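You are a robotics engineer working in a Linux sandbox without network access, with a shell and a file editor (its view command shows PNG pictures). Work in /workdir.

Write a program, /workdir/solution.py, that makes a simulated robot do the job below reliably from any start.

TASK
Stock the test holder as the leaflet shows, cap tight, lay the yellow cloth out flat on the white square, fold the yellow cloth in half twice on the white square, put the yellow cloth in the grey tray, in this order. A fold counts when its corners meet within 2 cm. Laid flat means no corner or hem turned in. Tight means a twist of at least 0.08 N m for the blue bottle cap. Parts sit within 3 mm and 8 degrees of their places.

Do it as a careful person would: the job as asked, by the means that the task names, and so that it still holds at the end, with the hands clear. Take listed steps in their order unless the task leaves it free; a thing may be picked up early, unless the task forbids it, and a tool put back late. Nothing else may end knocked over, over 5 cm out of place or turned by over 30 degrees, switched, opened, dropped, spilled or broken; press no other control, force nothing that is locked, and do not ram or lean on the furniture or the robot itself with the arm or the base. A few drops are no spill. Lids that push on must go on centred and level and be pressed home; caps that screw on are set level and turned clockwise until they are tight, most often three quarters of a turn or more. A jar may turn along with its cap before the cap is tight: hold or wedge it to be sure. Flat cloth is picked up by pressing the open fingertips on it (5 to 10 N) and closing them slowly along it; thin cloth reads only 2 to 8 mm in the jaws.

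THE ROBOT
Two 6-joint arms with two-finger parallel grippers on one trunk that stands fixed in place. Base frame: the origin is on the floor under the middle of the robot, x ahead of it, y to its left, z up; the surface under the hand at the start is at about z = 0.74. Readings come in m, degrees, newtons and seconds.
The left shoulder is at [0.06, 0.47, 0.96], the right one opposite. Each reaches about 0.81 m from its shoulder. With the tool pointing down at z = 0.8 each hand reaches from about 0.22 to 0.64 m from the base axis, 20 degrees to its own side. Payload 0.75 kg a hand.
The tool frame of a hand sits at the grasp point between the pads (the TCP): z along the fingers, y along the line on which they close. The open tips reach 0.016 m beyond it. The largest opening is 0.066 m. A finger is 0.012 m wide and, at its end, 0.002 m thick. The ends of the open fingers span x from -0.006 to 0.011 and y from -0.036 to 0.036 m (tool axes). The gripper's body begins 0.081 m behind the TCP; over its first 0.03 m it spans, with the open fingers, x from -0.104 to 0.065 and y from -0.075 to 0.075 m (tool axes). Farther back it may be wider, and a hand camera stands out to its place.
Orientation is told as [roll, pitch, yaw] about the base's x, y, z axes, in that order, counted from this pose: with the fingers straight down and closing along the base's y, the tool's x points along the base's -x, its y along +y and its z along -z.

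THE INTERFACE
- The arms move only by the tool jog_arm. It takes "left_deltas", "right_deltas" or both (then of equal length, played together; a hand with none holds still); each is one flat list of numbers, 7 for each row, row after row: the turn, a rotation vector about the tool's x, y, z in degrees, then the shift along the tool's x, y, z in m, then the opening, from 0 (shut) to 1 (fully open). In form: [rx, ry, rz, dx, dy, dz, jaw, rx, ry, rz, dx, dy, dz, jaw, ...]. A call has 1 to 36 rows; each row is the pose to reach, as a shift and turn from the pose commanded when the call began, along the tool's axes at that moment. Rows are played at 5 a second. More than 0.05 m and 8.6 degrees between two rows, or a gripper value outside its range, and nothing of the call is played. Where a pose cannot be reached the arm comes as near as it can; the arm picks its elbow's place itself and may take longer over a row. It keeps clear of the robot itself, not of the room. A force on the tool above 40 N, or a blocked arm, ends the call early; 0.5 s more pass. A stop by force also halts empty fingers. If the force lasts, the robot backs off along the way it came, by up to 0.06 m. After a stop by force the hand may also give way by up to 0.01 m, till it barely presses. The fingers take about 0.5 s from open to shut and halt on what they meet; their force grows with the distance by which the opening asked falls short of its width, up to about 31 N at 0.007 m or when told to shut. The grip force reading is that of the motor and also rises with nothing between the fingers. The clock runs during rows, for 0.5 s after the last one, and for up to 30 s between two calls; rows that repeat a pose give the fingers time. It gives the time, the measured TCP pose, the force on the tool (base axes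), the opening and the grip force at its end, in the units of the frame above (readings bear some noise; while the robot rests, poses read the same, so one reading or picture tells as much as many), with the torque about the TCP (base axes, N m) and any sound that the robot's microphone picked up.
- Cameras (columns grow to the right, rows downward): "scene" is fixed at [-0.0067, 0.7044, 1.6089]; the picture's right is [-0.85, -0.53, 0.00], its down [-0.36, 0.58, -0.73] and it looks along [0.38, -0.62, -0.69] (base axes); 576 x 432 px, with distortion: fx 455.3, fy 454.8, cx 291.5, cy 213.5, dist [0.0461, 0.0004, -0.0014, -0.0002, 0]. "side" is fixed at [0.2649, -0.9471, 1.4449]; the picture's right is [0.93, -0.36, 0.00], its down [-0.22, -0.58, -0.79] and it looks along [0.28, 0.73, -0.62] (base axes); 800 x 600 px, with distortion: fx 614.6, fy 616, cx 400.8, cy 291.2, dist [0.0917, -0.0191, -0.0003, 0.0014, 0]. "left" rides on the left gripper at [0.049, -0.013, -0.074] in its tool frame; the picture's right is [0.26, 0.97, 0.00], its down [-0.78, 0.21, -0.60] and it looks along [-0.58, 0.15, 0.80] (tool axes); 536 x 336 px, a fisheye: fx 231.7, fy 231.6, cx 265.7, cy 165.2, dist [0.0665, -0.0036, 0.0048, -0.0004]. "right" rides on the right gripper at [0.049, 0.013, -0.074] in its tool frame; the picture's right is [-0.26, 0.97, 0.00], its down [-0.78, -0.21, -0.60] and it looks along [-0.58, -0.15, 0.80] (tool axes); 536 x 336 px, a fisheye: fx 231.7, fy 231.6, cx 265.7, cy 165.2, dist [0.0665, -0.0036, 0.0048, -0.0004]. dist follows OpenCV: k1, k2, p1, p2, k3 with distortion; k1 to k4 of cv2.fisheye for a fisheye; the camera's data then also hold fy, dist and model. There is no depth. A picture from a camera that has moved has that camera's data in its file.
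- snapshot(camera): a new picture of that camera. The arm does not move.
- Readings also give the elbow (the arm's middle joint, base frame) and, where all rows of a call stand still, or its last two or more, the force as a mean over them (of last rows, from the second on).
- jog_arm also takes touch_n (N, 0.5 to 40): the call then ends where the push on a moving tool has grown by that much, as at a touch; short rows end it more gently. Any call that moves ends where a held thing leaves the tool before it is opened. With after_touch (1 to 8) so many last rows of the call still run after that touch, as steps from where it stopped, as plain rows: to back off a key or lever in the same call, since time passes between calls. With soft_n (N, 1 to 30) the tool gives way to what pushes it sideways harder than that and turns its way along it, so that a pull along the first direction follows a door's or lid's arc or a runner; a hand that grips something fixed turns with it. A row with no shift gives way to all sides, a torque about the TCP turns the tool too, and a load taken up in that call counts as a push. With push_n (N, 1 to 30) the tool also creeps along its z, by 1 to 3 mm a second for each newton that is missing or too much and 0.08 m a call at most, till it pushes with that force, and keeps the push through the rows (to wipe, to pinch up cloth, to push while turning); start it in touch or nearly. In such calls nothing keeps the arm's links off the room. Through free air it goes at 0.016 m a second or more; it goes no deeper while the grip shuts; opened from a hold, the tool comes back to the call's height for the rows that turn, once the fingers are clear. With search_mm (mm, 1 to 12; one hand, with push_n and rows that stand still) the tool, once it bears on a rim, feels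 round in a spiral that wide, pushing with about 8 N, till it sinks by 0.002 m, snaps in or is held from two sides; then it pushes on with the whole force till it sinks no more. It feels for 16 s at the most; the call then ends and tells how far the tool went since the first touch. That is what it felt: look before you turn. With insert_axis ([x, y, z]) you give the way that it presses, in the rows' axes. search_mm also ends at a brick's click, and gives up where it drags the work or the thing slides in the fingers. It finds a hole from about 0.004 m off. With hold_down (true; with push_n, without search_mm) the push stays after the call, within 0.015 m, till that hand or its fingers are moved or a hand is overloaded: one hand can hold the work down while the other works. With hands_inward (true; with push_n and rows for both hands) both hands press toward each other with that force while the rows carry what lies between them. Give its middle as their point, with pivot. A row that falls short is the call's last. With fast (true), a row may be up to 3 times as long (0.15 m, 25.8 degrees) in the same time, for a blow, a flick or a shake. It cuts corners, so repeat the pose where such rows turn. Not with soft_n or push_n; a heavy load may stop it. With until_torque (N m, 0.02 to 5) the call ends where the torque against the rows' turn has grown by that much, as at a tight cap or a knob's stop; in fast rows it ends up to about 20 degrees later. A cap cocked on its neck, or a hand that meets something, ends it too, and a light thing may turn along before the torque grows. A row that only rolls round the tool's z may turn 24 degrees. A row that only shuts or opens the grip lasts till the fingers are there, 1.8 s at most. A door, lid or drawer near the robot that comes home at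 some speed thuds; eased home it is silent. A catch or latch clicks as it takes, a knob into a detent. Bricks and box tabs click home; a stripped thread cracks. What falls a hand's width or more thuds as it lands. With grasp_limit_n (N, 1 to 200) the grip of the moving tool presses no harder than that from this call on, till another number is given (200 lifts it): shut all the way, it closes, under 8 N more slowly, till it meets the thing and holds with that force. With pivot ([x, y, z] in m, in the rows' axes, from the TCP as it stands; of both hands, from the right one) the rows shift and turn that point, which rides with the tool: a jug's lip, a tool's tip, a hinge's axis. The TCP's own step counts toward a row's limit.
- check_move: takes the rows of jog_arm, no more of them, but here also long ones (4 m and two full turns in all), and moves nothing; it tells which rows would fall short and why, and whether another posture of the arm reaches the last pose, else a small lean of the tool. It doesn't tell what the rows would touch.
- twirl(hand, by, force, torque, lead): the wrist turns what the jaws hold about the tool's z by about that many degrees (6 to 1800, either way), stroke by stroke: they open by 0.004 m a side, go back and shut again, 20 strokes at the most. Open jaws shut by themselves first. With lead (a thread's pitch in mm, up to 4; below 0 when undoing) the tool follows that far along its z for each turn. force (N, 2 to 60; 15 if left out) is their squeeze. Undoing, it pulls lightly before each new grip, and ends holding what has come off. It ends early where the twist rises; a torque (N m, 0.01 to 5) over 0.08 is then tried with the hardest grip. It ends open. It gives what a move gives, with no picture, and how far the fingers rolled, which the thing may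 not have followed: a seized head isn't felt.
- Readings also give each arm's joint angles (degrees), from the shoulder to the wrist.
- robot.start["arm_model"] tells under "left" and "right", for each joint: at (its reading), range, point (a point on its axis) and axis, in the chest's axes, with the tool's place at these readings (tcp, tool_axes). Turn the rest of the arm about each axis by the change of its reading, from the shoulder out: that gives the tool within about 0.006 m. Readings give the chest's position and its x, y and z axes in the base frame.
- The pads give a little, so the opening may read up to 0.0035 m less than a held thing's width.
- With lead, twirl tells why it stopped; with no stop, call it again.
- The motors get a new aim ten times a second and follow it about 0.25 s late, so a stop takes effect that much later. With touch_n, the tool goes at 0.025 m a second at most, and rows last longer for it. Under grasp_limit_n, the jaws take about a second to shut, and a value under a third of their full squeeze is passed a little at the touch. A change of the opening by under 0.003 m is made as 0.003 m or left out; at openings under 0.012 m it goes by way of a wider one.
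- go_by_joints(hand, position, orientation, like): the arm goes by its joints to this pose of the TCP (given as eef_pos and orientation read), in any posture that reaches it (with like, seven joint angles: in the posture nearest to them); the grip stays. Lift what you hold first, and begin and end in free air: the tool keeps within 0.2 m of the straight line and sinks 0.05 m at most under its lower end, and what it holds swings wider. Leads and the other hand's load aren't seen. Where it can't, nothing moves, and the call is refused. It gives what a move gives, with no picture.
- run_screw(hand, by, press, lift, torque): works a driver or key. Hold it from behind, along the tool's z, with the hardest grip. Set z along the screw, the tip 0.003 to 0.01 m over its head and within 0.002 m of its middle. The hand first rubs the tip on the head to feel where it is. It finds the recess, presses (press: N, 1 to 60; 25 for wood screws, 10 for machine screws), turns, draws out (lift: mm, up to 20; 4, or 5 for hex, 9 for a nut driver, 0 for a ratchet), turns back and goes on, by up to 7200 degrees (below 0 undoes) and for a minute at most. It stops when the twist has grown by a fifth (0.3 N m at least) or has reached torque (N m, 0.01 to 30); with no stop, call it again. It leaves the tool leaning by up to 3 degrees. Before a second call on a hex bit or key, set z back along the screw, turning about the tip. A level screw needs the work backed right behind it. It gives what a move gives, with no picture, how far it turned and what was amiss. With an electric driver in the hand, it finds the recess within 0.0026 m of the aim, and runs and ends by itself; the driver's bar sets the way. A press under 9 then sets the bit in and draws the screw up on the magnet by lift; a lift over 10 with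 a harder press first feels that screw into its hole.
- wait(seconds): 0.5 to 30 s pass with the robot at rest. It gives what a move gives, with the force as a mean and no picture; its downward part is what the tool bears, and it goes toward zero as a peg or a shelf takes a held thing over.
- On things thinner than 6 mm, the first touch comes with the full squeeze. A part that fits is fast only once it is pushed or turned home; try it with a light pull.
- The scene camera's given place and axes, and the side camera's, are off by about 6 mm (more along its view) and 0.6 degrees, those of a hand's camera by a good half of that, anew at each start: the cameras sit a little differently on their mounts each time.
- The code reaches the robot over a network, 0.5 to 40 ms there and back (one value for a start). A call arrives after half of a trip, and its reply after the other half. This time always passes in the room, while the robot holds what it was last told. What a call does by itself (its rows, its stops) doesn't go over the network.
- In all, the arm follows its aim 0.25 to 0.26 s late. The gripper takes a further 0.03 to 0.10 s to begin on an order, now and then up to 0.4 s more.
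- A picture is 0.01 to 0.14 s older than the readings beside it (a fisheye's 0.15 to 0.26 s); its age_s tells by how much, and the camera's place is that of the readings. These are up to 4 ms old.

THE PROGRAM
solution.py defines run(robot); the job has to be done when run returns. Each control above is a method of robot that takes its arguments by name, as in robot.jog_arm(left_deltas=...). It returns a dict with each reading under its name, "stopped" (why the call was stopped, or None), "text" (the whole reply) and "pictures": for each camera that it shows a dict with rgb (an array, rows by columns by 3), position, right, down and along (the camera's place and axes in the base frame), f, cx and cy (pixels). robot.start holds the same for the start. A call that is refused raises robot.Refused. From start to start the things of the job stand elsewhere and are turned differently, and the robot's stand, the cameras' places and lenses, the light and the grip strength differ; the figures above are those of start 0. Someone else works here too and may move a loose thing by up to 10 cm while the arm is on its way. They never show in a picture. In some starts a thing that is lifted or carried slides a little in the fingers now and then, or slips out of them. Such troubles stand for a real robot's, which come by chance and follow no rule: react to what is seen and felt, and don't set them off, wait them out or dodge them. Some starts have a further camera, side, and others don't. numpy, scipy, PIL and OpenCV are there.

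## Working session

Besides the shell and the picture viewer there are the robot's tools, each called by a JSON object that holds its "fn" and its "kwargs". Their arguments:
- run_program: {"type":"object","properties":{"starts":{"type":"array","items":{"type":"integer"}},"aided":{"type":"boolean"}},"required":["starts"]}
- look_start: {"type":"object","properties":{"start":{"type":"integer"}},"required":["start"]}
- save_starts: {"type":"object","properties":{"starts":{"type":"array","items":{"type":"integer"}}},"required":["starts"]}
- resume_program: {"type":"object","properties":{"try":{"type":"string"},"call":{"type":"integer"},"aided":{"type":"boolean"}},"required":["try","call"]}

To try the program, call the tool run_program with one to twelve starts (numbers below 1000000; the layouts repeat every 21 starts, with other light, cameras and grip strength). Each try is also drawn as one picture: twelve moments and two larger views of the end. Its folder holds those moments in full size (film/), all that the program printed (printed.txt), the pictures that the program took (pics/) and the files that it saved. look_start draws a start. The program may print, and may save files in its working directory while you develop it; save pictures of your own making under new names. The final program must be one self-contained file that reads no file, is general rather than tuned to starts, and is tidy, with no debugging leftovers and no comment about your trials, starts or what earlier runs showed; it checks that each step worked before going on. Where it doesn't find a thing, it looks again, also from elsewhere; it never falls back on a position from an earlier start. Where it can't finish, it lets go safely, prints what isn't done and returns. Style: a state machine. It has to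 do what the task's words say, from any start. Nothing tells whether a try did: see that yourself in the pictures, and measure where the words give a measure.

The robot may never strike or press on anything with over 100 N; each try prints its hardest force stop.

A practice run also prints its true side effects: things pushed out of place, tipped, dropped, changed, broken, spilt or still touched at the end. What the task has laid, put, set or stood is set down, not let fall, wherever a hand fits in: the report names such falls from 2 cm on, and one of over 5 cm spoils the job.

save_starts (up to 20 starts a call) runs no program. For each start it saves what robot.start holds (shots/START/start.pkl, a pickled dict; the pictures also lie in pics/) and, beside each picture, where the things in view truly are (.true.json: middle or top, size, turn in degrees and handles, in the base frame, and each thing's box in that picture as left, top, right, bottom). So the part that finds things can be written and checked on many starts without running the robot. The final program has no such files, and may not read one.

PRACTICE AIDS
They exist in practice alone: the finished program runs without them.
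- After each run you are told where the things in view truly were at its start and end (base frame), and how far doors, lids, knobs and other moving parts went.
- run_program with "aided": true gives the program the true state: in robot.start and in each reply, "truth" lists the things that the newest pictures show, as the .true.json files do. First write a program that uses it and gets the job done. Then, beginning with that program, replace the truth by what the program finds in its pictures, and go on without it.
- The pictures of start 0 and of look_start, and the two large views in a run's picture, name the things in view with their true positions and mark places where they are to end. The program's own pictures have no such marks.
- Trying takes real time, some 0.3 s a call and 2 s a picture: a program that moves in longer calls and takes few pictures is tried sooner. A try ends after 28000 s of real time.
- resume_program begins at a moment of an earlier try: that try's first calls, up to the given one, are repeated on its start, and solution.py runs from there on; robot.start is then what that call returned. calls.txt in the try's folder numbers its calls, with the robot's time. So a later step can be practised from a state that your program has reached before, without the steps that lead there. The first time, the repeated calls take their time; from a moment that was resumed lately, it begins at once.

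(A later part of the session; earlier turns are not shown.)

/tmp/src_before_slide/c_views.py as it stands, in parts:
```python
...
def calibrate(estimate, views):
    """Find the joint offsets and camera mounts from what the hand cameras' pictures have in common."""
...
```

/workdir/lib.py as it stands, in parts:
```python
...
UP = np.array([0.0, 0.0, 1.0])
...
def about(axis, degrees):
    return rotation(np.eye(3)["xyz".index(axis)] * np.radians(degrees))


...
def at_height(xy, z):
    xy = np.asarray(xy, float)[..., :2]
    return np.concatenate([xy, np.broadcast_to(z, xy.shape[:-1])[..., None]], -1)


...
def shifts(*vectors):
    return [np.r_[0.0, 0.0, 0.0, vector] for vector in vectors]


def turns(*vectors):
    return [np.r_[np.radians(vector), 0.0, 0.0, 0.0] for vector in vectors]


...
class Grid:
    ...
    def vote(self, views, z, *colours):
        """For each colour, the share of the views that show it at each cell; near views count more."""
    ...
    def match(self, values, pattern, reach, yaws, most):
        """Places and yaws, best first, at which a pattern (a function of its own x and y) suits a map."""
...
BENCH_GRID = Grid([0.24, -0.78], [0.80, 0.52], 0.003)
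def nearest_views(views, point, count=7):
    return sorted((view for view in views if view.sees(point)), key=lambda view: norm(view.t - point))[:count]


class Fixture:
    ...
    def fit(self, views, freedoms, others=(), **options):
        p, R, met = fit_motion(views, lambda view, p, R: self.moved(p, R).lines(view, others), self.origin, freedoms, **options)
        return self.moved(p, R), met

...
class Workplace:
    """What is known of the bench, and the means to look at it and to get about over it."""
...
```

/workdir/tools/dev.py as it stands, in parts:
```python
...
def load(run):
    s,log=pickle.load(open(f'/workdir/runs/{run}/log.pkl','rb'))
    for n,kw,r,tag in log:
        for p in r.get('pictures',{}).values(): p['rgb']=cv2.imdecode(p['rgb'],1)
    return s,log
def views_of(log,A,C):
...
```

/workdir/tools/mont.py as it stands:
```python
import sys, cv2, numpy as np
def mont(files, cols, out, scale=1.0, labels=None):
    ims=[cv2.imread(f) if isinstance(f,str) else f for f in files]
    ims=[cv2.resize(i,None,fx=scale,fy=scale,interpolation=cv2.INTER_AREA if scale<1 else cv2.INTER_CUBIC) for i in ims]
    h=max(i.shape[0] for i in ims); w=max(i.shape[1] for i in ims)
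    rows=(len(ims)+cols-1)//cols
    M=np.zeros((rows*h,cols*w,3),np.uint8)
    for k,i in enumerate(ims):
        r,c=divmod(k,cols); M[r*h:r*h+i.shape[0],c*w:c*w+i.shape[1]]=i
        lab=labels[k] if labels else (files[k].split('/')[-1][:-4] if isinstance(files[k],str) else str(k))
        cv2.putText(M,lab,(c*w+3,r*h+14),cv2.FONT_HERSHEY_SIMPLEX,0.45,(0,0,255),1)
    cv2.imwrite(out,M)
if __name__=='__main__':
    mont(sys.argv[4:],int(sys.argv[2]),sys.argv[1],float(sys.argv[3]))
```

```bash
cd /workdir; cat src/f_room.py; cat tools/nw.py
```

```text
# ---------------------------------------------------------------- the workplace

class Workplace:
    """What is known of the bench, and the means to look at it and to get about over it."""

    BENCH_GUESS = 0.74
    # Places to look from: x, y, z, heading, lean and roll of the hand.
    SURVEY = {
        "right": [(0.42, -0.50, 1.02, 0, 0, 0), (0.54, -0.44, 0.93, 5, 0, 50), (0.60, -0.42, 0.98, 5, 10, -40),
                  (0.42, -0.30, 0.95, -20, 25, 0), (0.56, -0.26, 0.94, 25, 0, -70), (0.40, -0.33, 0.96, 65, 25, -20),
                  (0.34, -0.22, 1.03, 40, 0, -20), (0.56, -0.18, 1.0, 30, 10, 10), (0.54, -0.10, 0.95, 35, 15, 120),
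                  (0.45, -0.02, 0.94, 50, 15, -50)],
        "left": [(0.40, 0.38, 1.03, -15, 0, 0), (0.52, 0.30, 0.94, -20, 0, -60), (0.58, 0.22, 1.0, -25, 10, 30),
                 (0.40, 0.24, 0.95, 10, 25, 0), (0.36, 0.16, 1.03, -45, 0, 20), (0.42, 0.26, 0.95, -75, 25, 20),
                 (0.53, 0.10, 0.96, -35, 15, -120), (0.46, 0.03, 0.94, -48, 15, 45), (0.52, 0.08, 1.0, -40, 15, 0)],
    }

    def __init__(self, robot):
        self.robot, self.estimate = robot, Estimate()
        self.arms = [Arm(robot, hand) for hand in HANDS]
        self.cameras = {arm: Camera(arm, robot.start["pictures"][arm.hand], self.estimate) for arm in self.arms}
        self.bench, self.calibrated = self.BENCH_GUESS, False
        self.holder = self.tray = self.square = None
        self.goals, self.seated, self.loose = [], [], []
        self.clutter, self.heap, self.bare = np.zeros((3,) + BENCH_GRID.shape)

    def look(self, arm):
        arm.pause()
        return View(self.cameras[arm], self.robot.snapshot(camera=arm.hand)["pictures"][arm.hand])

    def bodies(self, without=None):
        known = self.loose + self.seated + (self.holder.tubes if self.holder else [])
        return [body for body in known if body is not without]

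    def room_at(self, X, without=None, cloth=True):
        """How far points lie from everything but the bench top itself."""
        heights = BENCH_GRID.read(np.maximum(self.clutter, self.heap * cloth), X)
        room = np.where(heights > 0.002, X[..., 2] - self.bench - heights, 0.1)
        low, high = X.reshape(-1, 3).min(0) - 0.08, X.reshape(-1, 3).max(0) + 0.08
        near = [body for body in self.bodies(without) if np.all((low < body.middle) & (body.middle < high))]
        for thing in near + [fixture for fixture in (self.holder, self.tray) if fixture]:
            room = np.minimum(room, thing.distance(X))
        return room

    def clearance(self, poses, opening, without=None, held=None, cloth=True):
        """The least room that a hand, with what it holds, has in each of some poses."""
        points, margins = hand_points(opening)
        if held:
            points, margins = np.vstack([points, held.skin]), np.r_[margins, np.full(len(held.skin), 0.004)]
        X = points @ np.array([R.T for _, R in poses]) + np.array([p for p, _ in poses])[:, None]
        over_bench = np.where(margins > 0, X[..., 2] - self.bench + 0.004, 0.1)
        return (np.minimum(self.room_at(X, without, cloth), over_bench) - margins).min(1)

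    def travel(self, arm, pose, held=None, opening=None, least_rise=0.0):
        """Take a hand to a pose, going over whatever is in the way."""
        here, goal = arm.pose, arm.joints_for(*pose, margin=0.0)
        if goal is None:
            raise Failed(f"the {arm.hand} hand cannot reach {np.round(pose[0], 3)}")
        wide = max(arm.opening, opening or 0.0)
        for level in min(here[0][2], pose[0][2]) + np.arange(0.0, 0.3, 0.02):
            up = self.raised(arm, here, max(level - here[0][2], least_rise))
            down = self.raised(arm, pose, level - pose[0][2])[::-1]
            first, last = ([arm.q] + up)[-1], (down + [goal])[0]
            across = [first + (last - first) * s for s in np.linspace(0, 1, 4 + int(np.abs(last - first).max() / 0.08))]
            room = self.clearance([arm.chain.pose(q + arm.offsets) for q in across], wide, held=held)
            ends = np.minimum(np.arange(len(room)), np.arange(len(room))[::-1])
            if np.all(room > np.minimum(0.005 * (1 + ends), 0.02)):
                break
        else:
            raise Failed(f"the {arm.hand} hand finds no clear way")
        other = self.other(arm)
        if min(arm.gap_to(other, q, other.q) for q in up + across + down + [goal]) < 0.008:
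            raise Blocked(f"the {other.hand} arm is in the way of the other")
        if arm.astray or not held:
            if up:
                play({arm: arm.commands_for(up)})
            up = []
            if not held and self.swing_is_safe(first, last, arm):
                if opening is not None and abs(opening - arm.opening) > 0.002:
                    arm.grip(opening)
                arm.swing(last)
                first = last
            elif arm.astray:
                arm.swing(arm.q)
        count = arm.rows_needed([arm.chain.pose(last)], 0.035, arm.chain.pose(first))[0]
        count = max(count, int(np.abs(last - first).max() / 0.13))
        path = up + [first + (last - first) * s for s in np.arange(1, count + 1) / count] + down[1:] + [goal]
        if np.abs(np.array(path) - arm.q).max() > 0.02 or opening is not None and abs(opening - arm.opening) > 0.002:
            if not play({arm: arm.commands_for(path)}, opening):
                raise Failed(f"the {arm.hand} arm was stopped on its way: {arm.reply['stopped']}")

    def swing_is_safe(self, first, last, arm):
        return min(arm.chain.pose(q)[0][2] for q in (first, last)) > self.bench + 0.18

    @staticmethod
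    def raised(arm, pose, rise):
        """Motor angles that lift a pose, drawing it in where the reach runs out."""
        path, (p, R) = [], pose
        for _ in range(int(np.ceil(rise / 0.02 - 0.1))):
            p = p + UP * 0.02
            for inward in np.arange(0.0, 0.03, 0.004):
                q = arm.joints_for(p - toward(arm.heading_to(p)) * inward, R, margin=0.0)
                if q is not None:
                    p = p - toward(arm.heading_to(p)) * inward
                    path.append(q)
                    break
        return path

    def park(self, arm):
        side = np.sign(arm.chain.shoulder[1])
        pose = np.array([0.36, 0.52 * side, self.bench + 0.26]), tool_axes(10 * side)
        if norm(arm.pose[0] - pose[0]) > 0.1:
            self.travel(arm, pose, opening=arm.MAX_OPENING)

    def park_both(self):
        try:
            self.park(self.arms[0])
        except Blocked:
            self.park(self.arms[1])
        for arm in self.arms:
            self.park(arm)

    def free(self, arm):
        """Set down what a hand holds where it is, and raise the hand."""
        if arm.astray:
            arm.swing(arm.q)
        if arm.jaw < 0.05 and arm.opening > 0.001:
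            with contextlib.suppress(Failed):
                arm.shift(UP * min(self.bench + 0.025 - arm.pose[0][2], 0.0), step=0.01, touch_n=10)
            arm.grip(max(arm.opening + 0.012, 0.03), rows=3)
        path = self.raised(arm, arm.pose, min(self.bench + 0.16 - arm.pose[0][2], 0.06))
        if path:
            play({arm: arm.commands_for(path)})

    def other(self, arm):
        return self.arms[1 - self.arms.index(arm)]

    def look_from(self, arm, poses):
        self.park(self.other(arm))
        views = []
        for pose in poses:
            self.travel(arm, pose, opening=arm.MAX_OPENING)
            views.append(self.look(arm))
        return views

    def look_round(self, shift):
        """Views from all the places to look from, each shifted a little where the arm can do that."""
        views = []
        for arm in self.arms:
            poses = [(np.array(stand[:3]), tool_axes(*stand[3:])) for stand in self.SURVEY[arm.hand]]
            views += self.look_from(arm, [(p if arm.joints_for(p + shift, R) is None else p + shift, R) for p, R in poses])
        return views

    def look_at(self, point):
        """Views of a point from three sides, by the nearer hand."""
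        arm = min(self.arms, key=lambda arm: arm.distance_to(point))
        out, poses = arm.heading_to(point), []
        for aside in (0.1, 0.0, -0.1):
            way = at_height(point - arm.chain.shoulder, 0.0) - toward(out) * 0.04 + toward(out + 90) * aside
            p = at_height(arm.chain.shoulder + unit(way) * np.clip(norm(way), 0.3, 0.48), self.bench + 0.22)
            poses.append((p, tool_axes(out - 300 * aside, 14)))
        return self.look_from(arm, poses)

    def calibrate(self, views):
        before = self.estimate.x, self.estimate.cov
        if np.median(calibrate(self.estimate, views)) < 15:
            self.estimate.x, self.estimate.cov = before
            raise Failed("the pictures have too little in common to calibrate the arms")
        for arm in self.arms:
            arm.offsets = self.estimate[arm.hand + " joints"]
        for view in views:
            del view.depth
        self.calibrated = True

    def find_fixtures(self, views):
        whiteness = BENCH_GRID.vote(views, self.bench + 0.012, "white")[0]
        self.holder = self.holder or Holder.find(views, whiteness, self.bench)
        self.square = self.square or Square.find(views, BENCH_GRID.vote(views, self.bench, "white")[0], self.bench)
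        self.tray = Tray.find(views, whiteness, self.bench) or self.tray
        if not (self.holder and self.square and self.tray):
            raise Failed("the holder, the square or the tray is not to be seen")
        self.bench = (self.holder.origin[2] + self.square.origin[2]) / 2
        self.goals = self.goals or self.holder.stock()

    def find_tray(self):
        """Make sure of the tray's place."""
        views = self.look_at(self.tray.origin)
        tray = Tray.find(views, BENCH_GRID.vote(views, self.bench + 0.012, "white")[0], self.bench)
        if tray is None:
            self.find_fixtures(self.look_round(0.0))
        else:
            note("tray", (tray.origin - self.tray.origin) * 1e3)
            self.tray = tray

    def sits(self, views, goal):
        """Whether some views show a part in its place."""
        near = nearest_views(views, goal.at(goal.shape.length), 5) or views
        others = self.holder.tubes + [body for body in self.seated if body is not goal]
        seen, met = fit_body(near, goal, goal.middle, shifts(*np.diag([0.002, 0.002, 0.002])), others)
        colour = colour_fit(near, [seen], hiders=others)[0]
        note("sits", goal.shape.name, round(met, 2), round(colour, 2), (seen.foot - goal.foot) * 1e3)
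        shows = colour > (0.2 if goal.shape is CELL else 0.42) and met + colour > 0.8
        return shows and norm((seen.foot - goal.foot)[:2]) < 0.004 and seen.foot[2] < goal.foot[2] + 0.007

    def map_bench(self, views):
        """Note what stands where, apart from the parts and the fixtures. Gives the cells in which parts may be."""
        grid, floor = BENCH_GRID, at_height(BENCH_GRID.xy, self.bench)
        heights = skyline(views, self.bench)
        yellow, blue, black = grid.vote(views, self.bench + 0.012, "yellow", "blue", "black")
        cloth = ndimage.binary_opening(yellow > 0.6, np.ones((5, 5)))
        blue, black = (large_patches(share > 0.4, 0.003) for share in (blue, black))
        in_tray = np.abs(self.tray.own(floor)[..., :2]).max(-1) < Tray.HALF + 0.004
        modelled = ndimage.binary_dilation((self.holder.distance(floor) < 0.004) | in_tray | cloth, iterations=6)
        large = ndimage.binary_opening(heights > 0.01, np.ones((15, 15)))
        large = ndimage.binary_dilation(large & ~modelled, iterations=2)
        self.clutter = ndimage.maximum_filter(heights * large * ~modelled, 3)
        self.heap = heights * ndimage.binary_dilation(cloth, iterations=1)
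        self.bare = ndimage.binary_closing(grid.vote(views, self.bench, "bench")[0] > 0.5, np.ones((7, 7)))

        front = np.median(grid.xy[0, self.bare.argmax(1), 0])
        self.clutter[grid.xy[..., 0] < front + 0.03] = 0.0

        # Blue cloth beside the square hides its own flanks; it is a low heap that rises from its edge.
        beyond = np.abs(self.square.own(floor)[..., :2]).max(-1) - Square.HALF
        heap = ndimage.binary_propagation(blue & (beyond < 0.08), mask=blue)
        around = ndimage.distance_transform_edt(~heap) * grid.cell < 0.1 * heap.any()
        self.clutter[around] = np.minimum(self.clutter, np.clip(1.5 * (beyond - 0.01), 0, 0.06))[around]
        return ~large & ~ndimage.binary_dilation(blue | black, iterations=3)

    def take_stock(self, views):
        """Find the parts: those in their places, those on the bench, and any that have strayed."""
        free = self.map_bench(views)
        self.seated = [goal for goal in self.goals if self.sits(views, goal)]
        wanted = [goal.shape for goal in self.goals if goal not in self.seated]
        off_holder = self.holder.distance(at_height(BENCH_GRID.xy, self.bench)) > 0.004
        found = [pose for shape in dict.fromkeys(wanted) for pose in find_resting(views, self.bench, free & off_holder, shape)]
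        sure = distinct(found, wanted, 0.55)
        for shape in dict.fromkeys(wanted):
            if sum(part.shape is shape for part in sure) < wanted.count(shape):
                found += find_strayed(views, self.bench, free, shape, self.seated + sure, self.holder.tubes)
        self.loose = distinct(found, wanted, 0.33)
"""workplaces and views from runs of the new harness"""
import sys; sys.path.insert(0,'/workdir/tools')
from dev import *
import lib
src=open('/workdir/exp/dbg.py').read(); exec(src[src.index('def restore'):src.index('def note')])
def job_at(run,call=1e9):
    start,S=pickle.load(open(f'/workdir/runs/{run}/states.pkl','rb')); c=[x for x in S if x[0]<=call][-1]
    J=Job(types.SimpleNamespace(start=start)); restore(J,c[3]); return J
def all_views(run,J=None):
    J=J or job_at(run); s,log=load(run); W=J.place; A={a.hand:a for a in W.arms}
    return J,views_of(log,A,{a.hand:W.cameras[a] for a in W.arms}),log
def truth_of(v,name): return [t for t in v.truth or [] if t['name']==name]
```

```bash
cd /workdir; cat tools/dev.py | head -60; sed -n 1,80p src/c_views.py
```

```text
import sys,pickle,types,re,time; sys.path.insert(0,'/workdir'); sys.path.insert(0,'/workdir/tools')
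from lib import *
from mont import mont
np.set_printoptions(precision=2,suppress=True,linewidth=190)
def base(s):
    rb=types.SimpleNamespace(start=s); A={h:Arm(rb,h) for h in HANDS}; E=Estimate()
    return A,E,{h:Camera(A[h],s['pictures'][h],E) for h in HANDS}
def load(run):
    s,log=pickle.load(open(f'/workdir/runs/{run}/log.pkl','rb'))
    for n,kw,r,tag in log:
        for p in r.get('pictures',{}).values(): p['rgb']=cv2.imdecode(p['rgb'],1)
    return s,log
def views_of(log,A,C):
    V=[]
    for k,(n,kw,r,tag) in enumerate(log):
        if 't' in r:
            for a in A.values(): a.read(r)
        if n=='snapshot' and kw['camera'] in HANDS:
            c=kw['camera']; v=View(C[c],r['pictures'][c]); v.name=c
            v.tag=tag; v.k=k+1; v.truth=r.get('truth'); V.append(v)
    return V
def start_of(run): return int(re.search(r'start(\d+)',run).group(1))
def cal_views(run):
    s,log=load(run); c=pickle.load(open(f'/workdir/cal/{"w" if int(run[:3])>11 else ""}{start_of(run)}.pkl','rb'))
    A,E,C=base(c['start']); E.x,E.cov=c['x'][:24],c['cov'][:24,:24]
    for h in HANDS: A[h].offsets=E[h+' joints']
    return c['start'],A,E,C,views_of(log,A,C)
def crop(v,X,half=0.05,size=300):
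    c=v.pixels(X); r=half/norm(np.array(X)-v.t)*v.lens.focal[0]; s=size/2/r
    Mx=np.array([[-s,0,size/2+s*c[0]],[0,-s,size/2+s*c[1]]])
    return cv2.warpAffine(v.rgb[...,::-1],Mx,(size,size),flags=cv2.INTER_CUBIC),lambda uv:-np.asarray(uv)*s+Mx[:,2]
def dots(im,uv,col=(0,0,255),r=1):
    for u in np.reshape(uv,(-1,2)): cv2.circle(im,(int(u[0]*8),int(u[1]*8)),r*8,col,-1,cv2.LINE_AA,3)
SH={'cleaner bottle':BOTTLE,'black loupe':LOUPE,'blue bottle cap':CAP,'green test cell':CELL,'orange brush':BRUSH}
def true_body(t):
    sh=SH[t['name']]; ax=UP if t['tilt']<45 else toward(t['yaw']+90)
    return Body(sh,np.array(t['centre'])-ax*max(t['size'][2],sh.length)/2,ax)

def workplace(run):
    """a Workplace from the cache, without a robot"""
    st=run if isinstance(run,int) else start_of(run); c=pickle.load(open(f'/workdir/cal/w{st}.pkl','rb'))
    W=Workplace(types.SimpleNamespace(start=c['start'])); W.estimate.x,W.estimate.cov=c['x'],c['cov']; W.calibrated=True
    for a in W.arms: a.offsets=W.estimate[a.hand+' joints']
    W.bench,W.clutter,W.heap=c['bench'],c['clutter'],c['heap']
    W.holder,W.tray,W.square=[k(*v) for k,v in zip((Holder,Tray,Square),c['fix'])]
    W.loose=[Body({s.name:s for s in GRIP_HEIGHT}[n],f_,a_) for n,f_,a_ in c['loose']]
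    return W

# ---------------------------------------------------------------- cameras and their calibration

def picture_axes(picture):
    return nearest_rotation(np.stack([picture["right"], picture["down"], picture["along"]], 1))


class Estimate:
    """Named groups of unknowns with one joint covariance."""

    def __init__(self):
        self.x, self.cov, self.slots = np.zeros(0), np.zeros((0, 0)), {}

    def add(self, name, values, sigmas):
        if name not in self.slots:
            self.slots[name] = np.arange(len(values)) + len(self.x)
            self.x, self.cov = np.r_[self.x, values], np.pad(self.cov, (0, len(values)))
        slot = self.slots[name]
        self.x[slot], self.cov[slot], self.cov[:, slot] = values, 0.0, 0.0
        self.cov[slot, slot] = np.square(sigmas)

    def __getitem__(self, name):
        return self.x[self.slots[name]]

    def __contains__(self, name):
        return name in self.slots


class Camera:
    """A hand's camera: its lens, its place on the hand, and what the fingers hide from it."""

    BENCH = np.array([72.0, 128.0, 92.0])

    def __init__(self, arm, picture, estimate):
        self.arm, self.estimate, self.lens = arm, estimate, Lens(picture)
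        p, R = arm.pose
        self.told = R.T @ picture_axes(picture), R.T @ (picture["position"] - p)
        self.gains = np.ones(3)
        rows, columns = picture["rgb"].shape[:2]
        self.size = columns, rows
        estimate.add(arm.hand + " joints", np.zeros(6), np.radians([0.7, 0.7, 0.7, 3.0, 3.0, 3.0]))
        estimate.add(arm.hand + " camera", np.zeros(6), [0.005] * 3 + [0.003] * 3)

    @property
    def mount(self):
        own = self.estimate[self.arm.hand + " camera"]
        return rotation(own[:3]) @ self.told[0], self.told[1] + own[3:]

    def sight_depth(self, opening):
        """For each pixel, how far the camera sees before a finger is in the way."""
        R, t = self.mount
        margin = 0.001 + 1.5 * np.sqrt(np.diag(self.estimate.cov)[self.estimate.slots[self.arm.hand + " camera"][4]])
        u, v = np.meshgrid(np.arange(1, self.size[0], 3), np.arange(1, self.size[1], 3))
        rays = self.lens.directions(np.stack([u, v], -1))
        depth = np.where(rays[..., 2] > 0.42, 9.0, 0.0).astype(np.float32)
        rays = rays @ R.T
        for reach in np.arange(0.125, 0.012, -0.003):
            depth[(finger_distance(t + rays * reach, opening) < margin) & (depth > 0)] = reach
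        depth = cv2.resize(depth, None, fx=3, fy=3, interpolation=cv2.INTER_NEAREST)
        depth = cv2.erode(depth, np.ones((3, 3), np.uint8))[:self.size[1], :self.size[0]]
        depth[:2] = depth[-2:] = depth[:, :2] = depth[:, -2:] = 0
        return depth

    def balance(self, rgb):
        """Colour gains that give the green bench top its usual colour."""
        red, green, blue = np.moveaxis(rgb[::3, ::3].astype(float), -1, 0)
        bench = (green > 1.35 * red) & (green > 1.15 * blue) & (green > 35)
        if bench.sum() > 400:
            self.gains = self.BENCH / np.median(rgb[::3, ::3][bench], axis=0)
        return self.gains.astype(np.float32)


class View:
    """A picture of a hand's camera, and where that camera truly stood according to the estimate."""

    def __init__(self, camera, picture):
        arm = camera.arm
        self.camera, self.lens, self.opening = camera, camera.lens, arm.opening
        self.rgb = np.ascontiguousarray(picture["rgb"])
        self.gains = camera.balance(self.rgb)
```

```bash
cd /workdir; cat > /tmp/t51.py <<'E'
import sys; sys.path.insert(0,'/workdir/tools')
from dev import *
s,log=load('046_start51'); W=Workplace(types.SimpleNamespace(start=s)); A={a.hand:a for a in W.arms}
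V=views_of(log[:60],A,{a.hand:W.cameras[a] for a in W.arms}); print(len(V)); W.calibrate(V); print(np.degrees(W.estimate['left joints']),np.degrees(W.estimate['right joints']))
wh=BENCH_GRID.vote(V,W.bench+.012,'white')[0]; w0=BENCH_GRID.vote(V,W.bench,'white')[0]
for cls,m in ((Holder,wh),(Square,w0),(Tray,wh)):
    print(cls.__name__,BENCH_GRID.match(m,cls.pattern,cls.REACH,cls.YAWS,3))
    fr=shifts(*np.diag([0.01,0.01,0.005]))+turns(UP*5)
    for xy,yaw in BENCH_GRID.match(m,cls.pattern,cls.REACH,cls.YAWS,3):
        for flip in cls.FLIPS:
            f,met=cls(at_height(xy,W.bench),about('z',yaw+flip)).fit(nearest_views(V,at_height(xy,W.bench)),fr,reaches=(0.01,0.007,0.004,0.002,0.001)); print('  ',f.origin*1e3,met)
print([(t['name'],t['centre']) for t in s['truth'] if t['name'] in('test holder','grey tray','white square')])
mont([np.dstack([np.clip(m*255,0,255).astype(np.uint8).T[::-1,::-1]]*3) for m in (wh,w0)]+[cv2.resize(V[k].rgb[...,::-1],(434,187)) for k in (1,3,10,12)],3,'/workdir/view/a.png')
E
python3 /tmp/t51.py; sed -n 80,135p src/c_views.py
```

```text
19
[ 0.45  0.    0.23 -1.89 -1.   -0.42] [ 0.27  0.01  0.09 -0.8  -1.1  -0.94]
Holder [(array([ 0.76, -0.7 ]), 0), (array([ 0.76, -0.67]), 0), (array([ 0.76, -0.09]), 0)]
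   [ 755.94 -697.46  743.42] 0.0330188679245283
   [ 765.15 -701.32  741.35] 0.047267355982274745
   [ 756.98 -671.55  741.36] 0.04242867593269934
   [ 764.12 -678.86  747.13] 0.031496062992125984
   [760.68 -90.07 739.66] 0.034634760705289674
   [760.31 -94.03 743.69] 0.03227808814400993
Square [(array([0.44, 0.09]), 0), (array([0.39, 0.09]), 0), (array([0.44, 0.13]), 0)]
   [437.61  90.89 740.03] 0.7333333333333333
   [392.42  90.22 738.51] 0.3665158371040724
   [437.12 128.45 740.19] 0.37339055793991416
Tray [(array([ 0.71, -0.69]), 0), (array([ 0.33, -0.69]), 0), (array([ 0.36, -0.43]), 5)]
   [ 708.   -689.84  739.87] 0.0
   [ 328.33 -690.7   739.99] 0.07853403141361257
   [ 359.23 -424.61  740.52] 0.11538461538461539
        self.gains = camera.balance(self.rgb)
        self.slip = np.zeros(6)
        R = picture_axes(picture) @ camera.told[0].T
        q = arm.chain.posture(picture["position"] - R @ camera.told[1], R)
        self.q = (q + arm.q) / 2 if q is not None and np.abs(q - arm.q).max() < 0.006 else arm.q.copy()
        self.locate()

    def locate(self):
        """Work out the camera's pose and how it depends on the estimate (turn first, then shift)."""
        estimate, arm, mount = self.camera.estimate, self.camera.arm, self.camera.mount
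        q = self.q + estimate[arm.hand + " joints"]
        p, axes = arm.chain.pose(q)
        R, t = axes @ mount[0], p + axes @ mount[1]
        J = arm.chain.jacobian(q, t)[[3, 4, 5, 0, 1, 2]]
        self.gain = np.zeros((6, len(estimate.x)))
        self.gain[:, estimate.slots[arm.hand + " joints"]] = J
        self.gain[:, estimate.slots[arm.hand + " camera"]] = np.kron(np.eye(2), axes)
        self.play = np.diag(np.square([2e-4] * 3 + [1e-4] * 3)) + J @ J.T * np.radians(0.04) ** 2
        self.R, self.t = rotation(self.slip[:3]) @ R, t + self.slip[3:]
        axes = self.R @ mount[0].T
        self.tool = self.t - axes @ mount[1], axes

    def depth(self):
        return self.camera.sight_depth(self.opening)

    @property
    def clear(self):
        return self.depth > 1

    def pixels(self, X):
        return self.lens.pixels((np.asarray(X) - self.t) @ self.R)

    def sees(self, X, uv=None):
        return sample(self.depth, self.pixels(X) if uv is None else uv) > norm(X - self.t) - 0.002

    def colours(self, uv):
        return sample(self.rgb, uv).astype(np.float32) * self.gains

    def rays(self, uv):
        return self.lens.directions(uv) @ self.R.T


def spot_features(view):
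    points, descriptors = cv2.SIFT_create(1200, contrastThreshold=0.012).detectAndCompute(
        cv2.cvtColor(view.rgb, cv2.COLOR_RGB2GRAY), view.clear.astype(np.uint8))
    if len(points) < 3:
        return np.tile(UP, (3, 1)), np.zeros((3, 128), np.float32)
    uv = np.array([point.pt for point in points]) - 0.25
    return view.lens.directions(uv), np.sqrt(descriptors / descriptors.sum(1, keepdims=True))


def pair_features(first, second):
    """Mutually nearest descriptors of two pictures, and how clearly each pair stands out."""
    likeness = first[1] @ second[1].T
    rows, best = np.arange(len(likeness)), likeness.argmax(1)Traceback (most recent call last):
  File "/tmp/t51.py", line 12, in <module>
    print([(t['name'],t['centre']) for t in s['truth'] if t['name'] in('test holder','grey tray','white square')])
                      ~^^^^^^^^^^
KeyError: 'centre'
```

View /workdir/view/a.png

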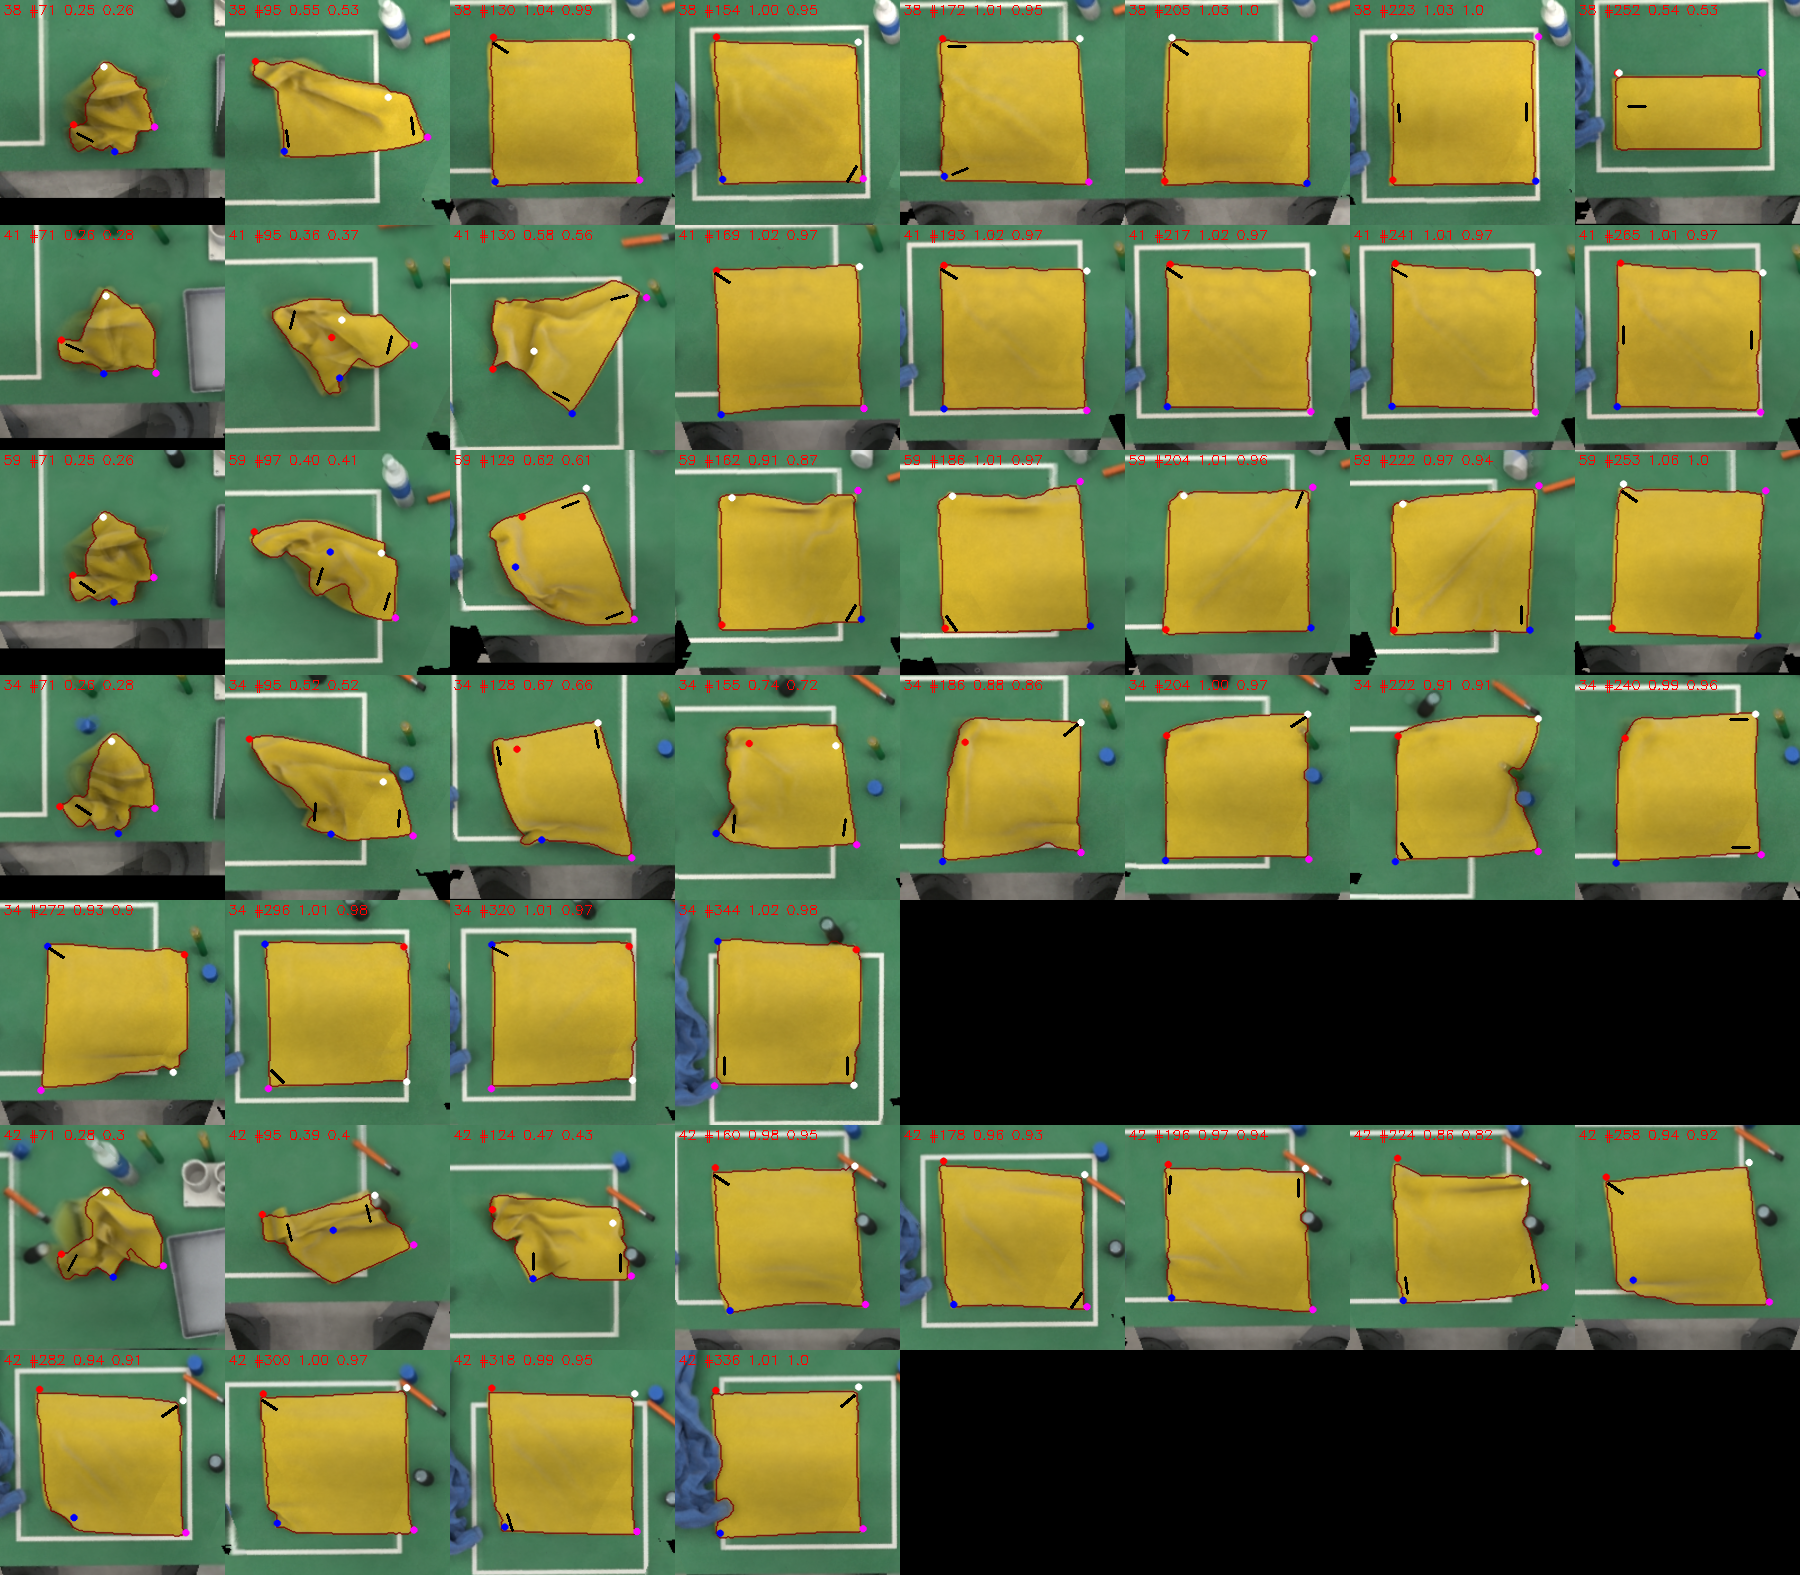

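```bash
cd /workdir; sed -i "s/^print(\[(t\['name'\].*//; s/^for cls,m in .*/for cls,m in ():/" /tmp/t51.py; echo "print([v.gains for v in V[::3]]); print([(t['name'],t.get('centre')) for t in s['truth']])" >> /tmp/t51.py; python3 /tmp/t51.py; grep -n "def likeness" -B22 -A14 src/*.py | cut -d- -f3- | cut -c1-170
```

```text
19
[ 0.45  0.    0.23 -1.89 -1.   -0.42] [ 0.27  0.01  0.09 -0.8  -1.1  -0.94]
[array([0.84, 0.88, 0.9 ], dtype=float32), array([0.97, 0.97, 1.02], dtype=float32), array([0.89, 0.93, 0.96], dtype=float32), array([0.42, 0.5 , 0.46], dtype=float32), array([0.43, 0.5 , 0.48], dtype=float32), array([0.43, 0.51, 0.47], dtype=float32), array([0.45, 0.51, 0.49], dtype=float32)]
[('cleaner bottle', [0.559, -0.221, 0.776]), ('black loupe', [0.621, 0.003, 0.755]), ('orange brush', [0.639, -0.094, 0.745]), ('green test cell', [0.58, -0.318, 0.765]), ('green test cell', [0.538, -0.13, 0.765]), ('green test cell', [0.666, -0.165, 0.765]), ('blue bottle cap', [0.671, -0.452, 0.747]), ('yellow cloth', [0.414, -0.223, 0.757]), ('white square', None), ('grey tray', None), ('folded blue t-shirt', [0.454, 0.736, 0.769]), ('folded blue t-shirt', [0.459, 0.742, 0.75]), ('blue t-shirt', [0.505, 0.417, 0.757]), ('grey tray', [0.357, -0.426, 0.751]), ('yellow box', [0.7, 0.645, 0.752]), ('silver power switch', [0.305, -0.586, 0.757])]


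# ---------------------------------------------------------------- colours and shapes

src/d_shapes.py:5:def likeness(colour, rgb):
    """How much balanced colours look like a named one, from 0 to 1."""
    red, green, blue = np.moveaxis(np.log(rgb + 8), -1, 0)
    r, b, light = red - green, blue - green, green - np.log(136.0)
    neutral = lambda: ramp(r, -0.42, -0.25) * ramp(r, 0.4, 0.25) * ramp(b, -0.42, -0.28) * ramp(b, 0.35, 0.2)
    return {
        "bench": lambda: ramp(r, -0.22, -0.36) * ramp(b, 0.0, -0.12) * ramp(b, -0.62, -0.48) * ramp(light, -1.2, -0.9),
        "green": lambda: ramp(r, -0.5, -0.75) * ramp(b, -0.2, -0.4),
        "yellow": lambda: ramp(r, -0.45, -0.25) * ramp(r, 0.5, 0.35) * ramp(b - r, -0.1, -0.3),
        "cloth": lambda: ramp(r, -0.3, -0.1) * ramp(r, 0.65, 0.5) * ramp(b - r, -0.15, -0.35),
        "orange": lambda: ramp(r, 0.2, 0.4),
        "blue": lambda: ramp(b, 0.1, 0.3) * ramp(r, -0.1, -0.3),
        "white": lambda: neutral() * ramp(light, -0.9, -0.5),
        "black": lambda: ramp(r, -0.4, -0.25) * ramp(b, 0.35, 0.2) * ramp(light, -0.6, -0.9),
        "glass": lambda: ramp(b, -0.2, -0.08) * ramp(b, 0.35, 0.2) * ramp(light, -0.7, -0.4),
```

View /workdir/view/a.png

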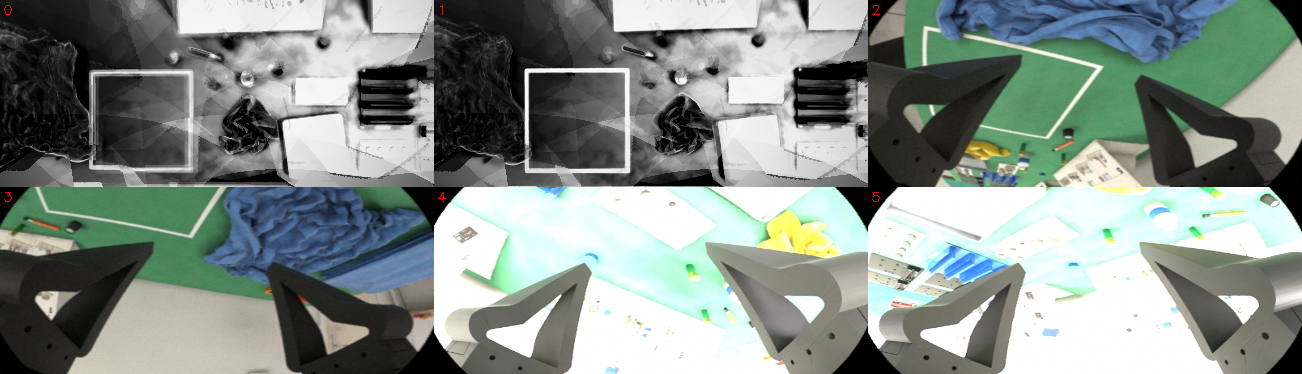

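```bash
cd /workdir; cat > /tmp/t51b.py <<'E'
import sys; sys.path.insert(0,'/workdir/tools')
from dev import *
s,log=load('046_start51')
print([(kw['camera'][0],int(np.median(r['pictures'][kw['camera']]['rgb']))) for n,kw,r,t in log if n=='snapshot'][:60])
print({c:(int(np.median(p['rgb'])),[k for k in p if k!='rgb']) for c,p in s['pictures'].items()})
R=[r['pictures']['right']['rgb'] for n,kw,r,t in log if n=='snapshot' and kw['camera']=='right']
mont([cv2.resize(s['pictures'][c]['rgb'][...,::-1],(536,336)) for c in s['pictures']]+[R[k][...,::-1].copy() for k in (0,4,9,14,29)],3,'/workdir/view/a.png')
import glob
for f in sorted(glob.glob('/workdir/shots/*/start.pkl'),key=lambda f:int(f.split('/')[-2])):
    q=pickle.load(open(f,'rb')); print(f.split('/')[-2],[(int(np.median(q['pictures'][c]['rgb'])),round(float((q['pictures'][c]['rgb'].max(2)>252).mean()),2)) for c in ('left','right')],end='; ')
E
python3 /tmp/t51b.py
```

```text
[('l', 95), ('l', 93), ('l', 93), ('l', 86), ('l', 87), ('l', 84), ('l', 85), ('l', 91), ('l', 101), ('r', 238), ('r', 251), ('r', 250), ('r', 253), ('r', 254), ('r', 251), ('r', 240), ('r', 253), ('r', 249), ('r', 252), ('l', 97), ('l', 78), ('l', 94), ('l', 91), ('l', 89), ('l', 91), ('l', 89), ('l', 89), ('l', 95), ('r', 252), ('r', 249), ('r', 249), ('r', 253), ('r', 248), ('r', 253), ('r', 253), ('r', 253), ('r', 247), ('r', 252), ('l', 91), ('l', 96), ('l', 91), ('l', 96), ('l', 94), ('l', 93), ('l', 85), ('l', 88), ('l', 101), ('r', 238), ('r', 249), ('r', 240), ('r', 253), ('r', 253), ('r', 253), ('r', 238), ('r', 254), ('r', 212), ('r', 235), ('l', 94), ('l', 92), ('l', 95)]
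{'scene': (108, ['position', 'right', 'down', 'along', 'f', 'cx', 'cy', 'fy', 'dist', 'model', 'age_s']), 'right': (253, ['position', 'right', 'down', 'along', 'f', 'cx', 'cy', 'fy', 'dist', 'model', 'age_s']), 'left': (85, ['position', 'right', 'down', 'along', 'f', 'cx', 'cy', 'fy', 'dist', 'model', 'age_s']), 'side': (94, ['position', 'right', 'down', 'along', 'f', 'cx', 'cy', 'fy', 'dist', 'model', 'age_s'])}
0 [(76, 0.0), (90, 0.0)]; 1 [(97, 0.0), (72, 0.0)]; 2 [(79, 0.0), (94, 0.07)]; 3 [(80, 0.0), (84, 0.0)]; 4 [(74, 0.0), (84, 0.0)]; 5 [(82, 0.0), (109, 0.1)]; 6 [(87, 0.0), (109, 0.09)]; 7 [(91, 0.0), (67, 0.0)]; 8 [(80, 0.0), (82, 0.0)]; 9 [(78, 0.0), (89, 0.04)]; 10 [(77, 0.0), (76, 0.0)]; 11 [(70, 0.0), (59, 0.0)]; 12 [(79, 0.0), (80, 0.0)]; 13 [(78, 0.0), (92, 0.04)]; 14 [(78, 0.0), (69, 0.0)]; 15 [(79, 0.01), (69, 0.04)]; 16 [(71, 0.0), (88, 0.0)]; 17 [(88, 0.02), (76, 0.0)]; 18 [(80, 0.0), (76, 0.0)]; 19 [(76, 0.0), (104, 0.1)]; 20 [(93, 0.02), (80, 0.0)]; 21 [(110, 0.03), (81, 0.0)]; 22 [(98, 0.02), (83, 0.0)]; 23 [(66, 0.0), (83, 0.0)]; 24 [(72, 0.0), (103, 0.09)]; 25 [(82, 0.0), (98, 0.05)]; 26 [(76, 0.0), (61, 0.0)]; 27 [(59, 0.0), (89, 0.0)]; 28 [(92, 0.01), (87, 0.0)]; 29 [(82, 0.0), (80, 0.0)]; 30 [(90, 0.0), (106, 0.07)]; 31 [(71, 0.0), (75, 0.0)]; 32 [(72, 0.0), (90, 0.04)]; 33 [(86, 0.01), (86, 0.02)]; 34 [(76, 0.0), (88, 0.03)]; 35 [(79, 0.02), (86, 0.03)]; 36 [(86, 0.02), (88, 0.01)]; 37 [(102, 0.05), (88, 0.0)]; 38 [(60, 0.0), (70, 0.0)]; 39 [(75, 0.0), (81, 0.0)]; 
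```

View /workdir/view/a.png

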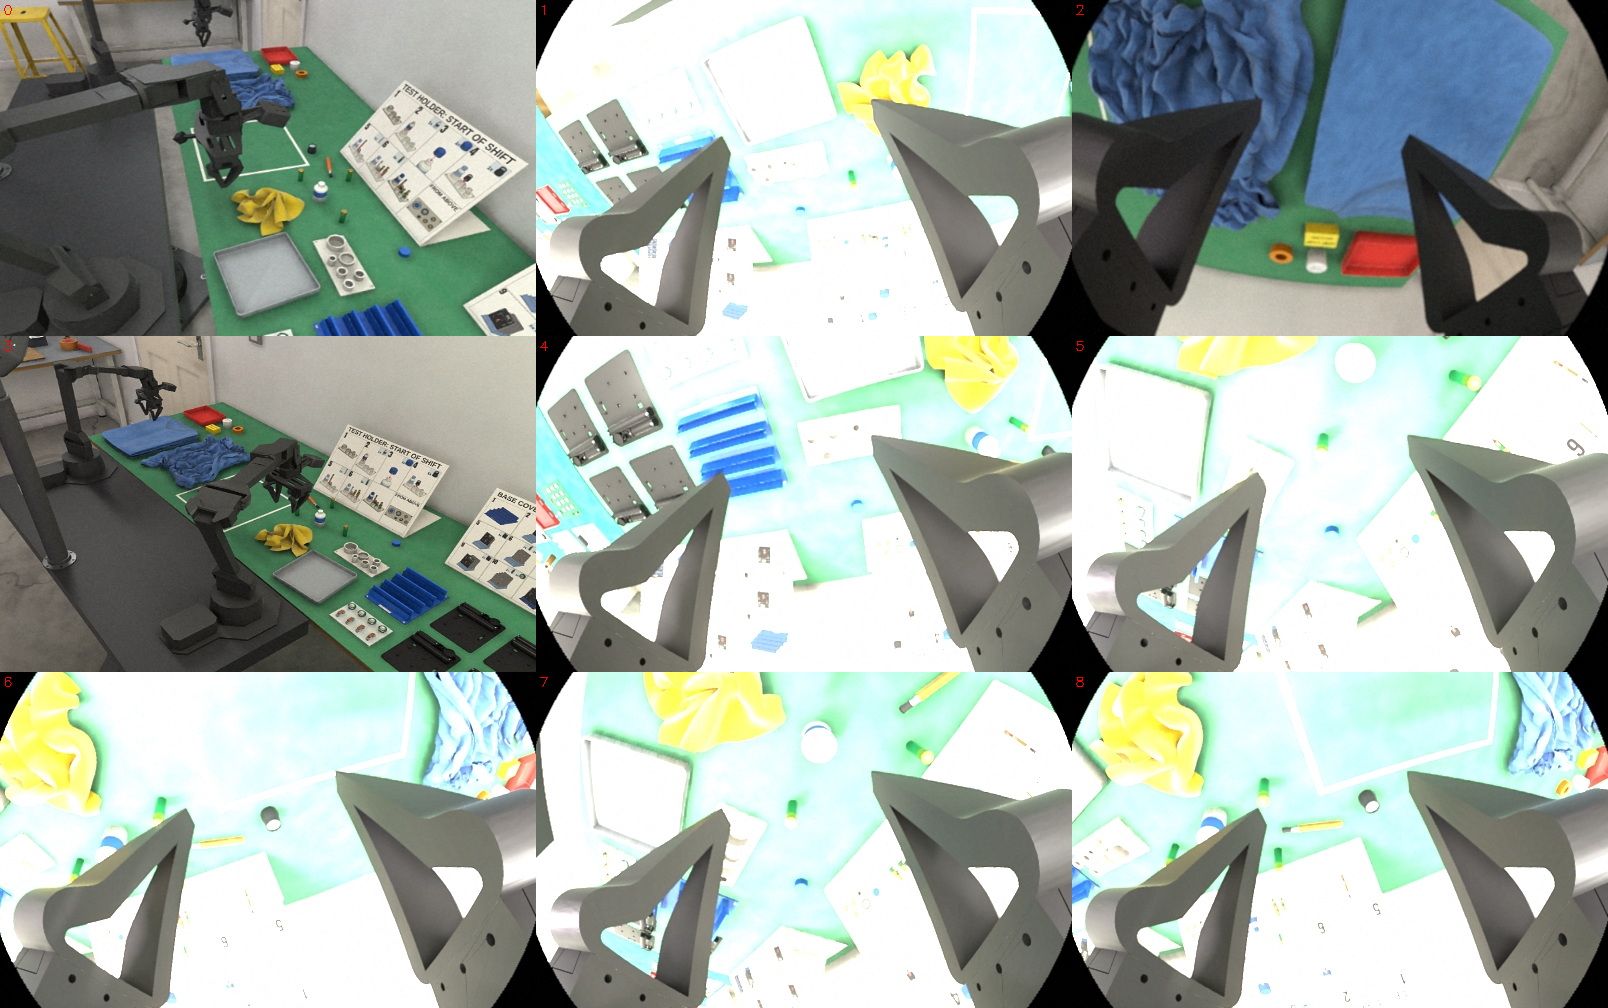

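{"fn": "save_starts", "kwargs": {"starts": [51,40,43,44,45,46,48,49,50,52,53,54,55,56,57,58,60,61,63,64]}}

```text
shots/51: start.pkl, pics/000_scene.true.json, pics/000_right.true.json, pics/000_left.true.json, pics/000_side.true.json
shots/40: start.pkl, pics/000_scene.true.json, pics/000_right.true.json, pics/000_left.true.json, pics/000_side.true.json
shots/43: start.pkl, pics/000_scene.true.json, pics/000_right.true.json, pics/000_left.true.json, pics/000_side.true.json
shots/44: start.pkl, pics/000_scene.true.json, pics/000_right.true.json, pics/000_left.true.json, pics/000_side.true.json
shots/45: start.pkl, pics/000_scene.true.json, pics/000_right.true.json, pics/000_left.true.json, pics/000_side.true.json
shots/46: start.pkl, pics/000_scene.true.json, pics/000_right.true.json, pics/000_left.true.json, pics/000_side.true.json
shots/48: start.pkl, pics/000_scene.true.json, pics/000_right.true.json, pics/000_left.true.json, pics/000_side.true.json
shots/49: start.pkl, pics/000_scene.true.json, pics/000_right.true.json, pics/000_left.true.json, pics/000_side.true.json
shots/50: start.pkl, pics/000_scene.true.json, pics/000_right.true.json, pics/000_left.true.json, pics/000_side.true.json
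shots/52: start.pkl, pics/000_scene.true.json, pics/000_right.true.json, pics/000_left.true.json, pics/000_side.true.json
shots/53: start.pkl, pics/000_scene.true.json, pics/000_right.true.json, pics/000_left.true.json, pics/000_side.true.json
shots/54: start.pkl, pics/000_scene.true.json, pics/000_right.true.json, pics/000_left.true.json, pics/000_side.true.json
shots/55: start.pkl, pics/000_scene.true.json, pics/000_right.true.json, pics/000_left.true.json, pics/000_side.true.json
shots/56: start.pkl, pics/000_scene.true.json, pics/000_right.true.json, pics/000_left.true.json, pics/000_side.true.json
shots/57: start.pkl, pics/000_scene.true.json, pics/000_right.true.json, pics/000_left.true.json, pics/000_side.true.json
shots/58: start.pkl, pics/000_scene.true.json, pics/000_right.true.json, pics/000_left.true.json, pics/000_side.true.json
shots/60: start.pkl, pics/000_scene.true.json, pics/000_right.true.json, pics/000_left.true.json, pics/000_side.true.json
shots/61: start.pkl, pics/000_scene.true.json, pics/000_right.true.json, pics/000_left.true.json, pics/000_side.true.json
shots/63: start.pkl, pics/000_scene.true.json, pics/000_right.true.json, pics/000_left.true.json, pics/000_side.true.json
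shots/64: start.pkl, pics/000_scene.true.json, pics/000_right.true.json, pics/000_left.true.json, pics/000_side.true.json
```

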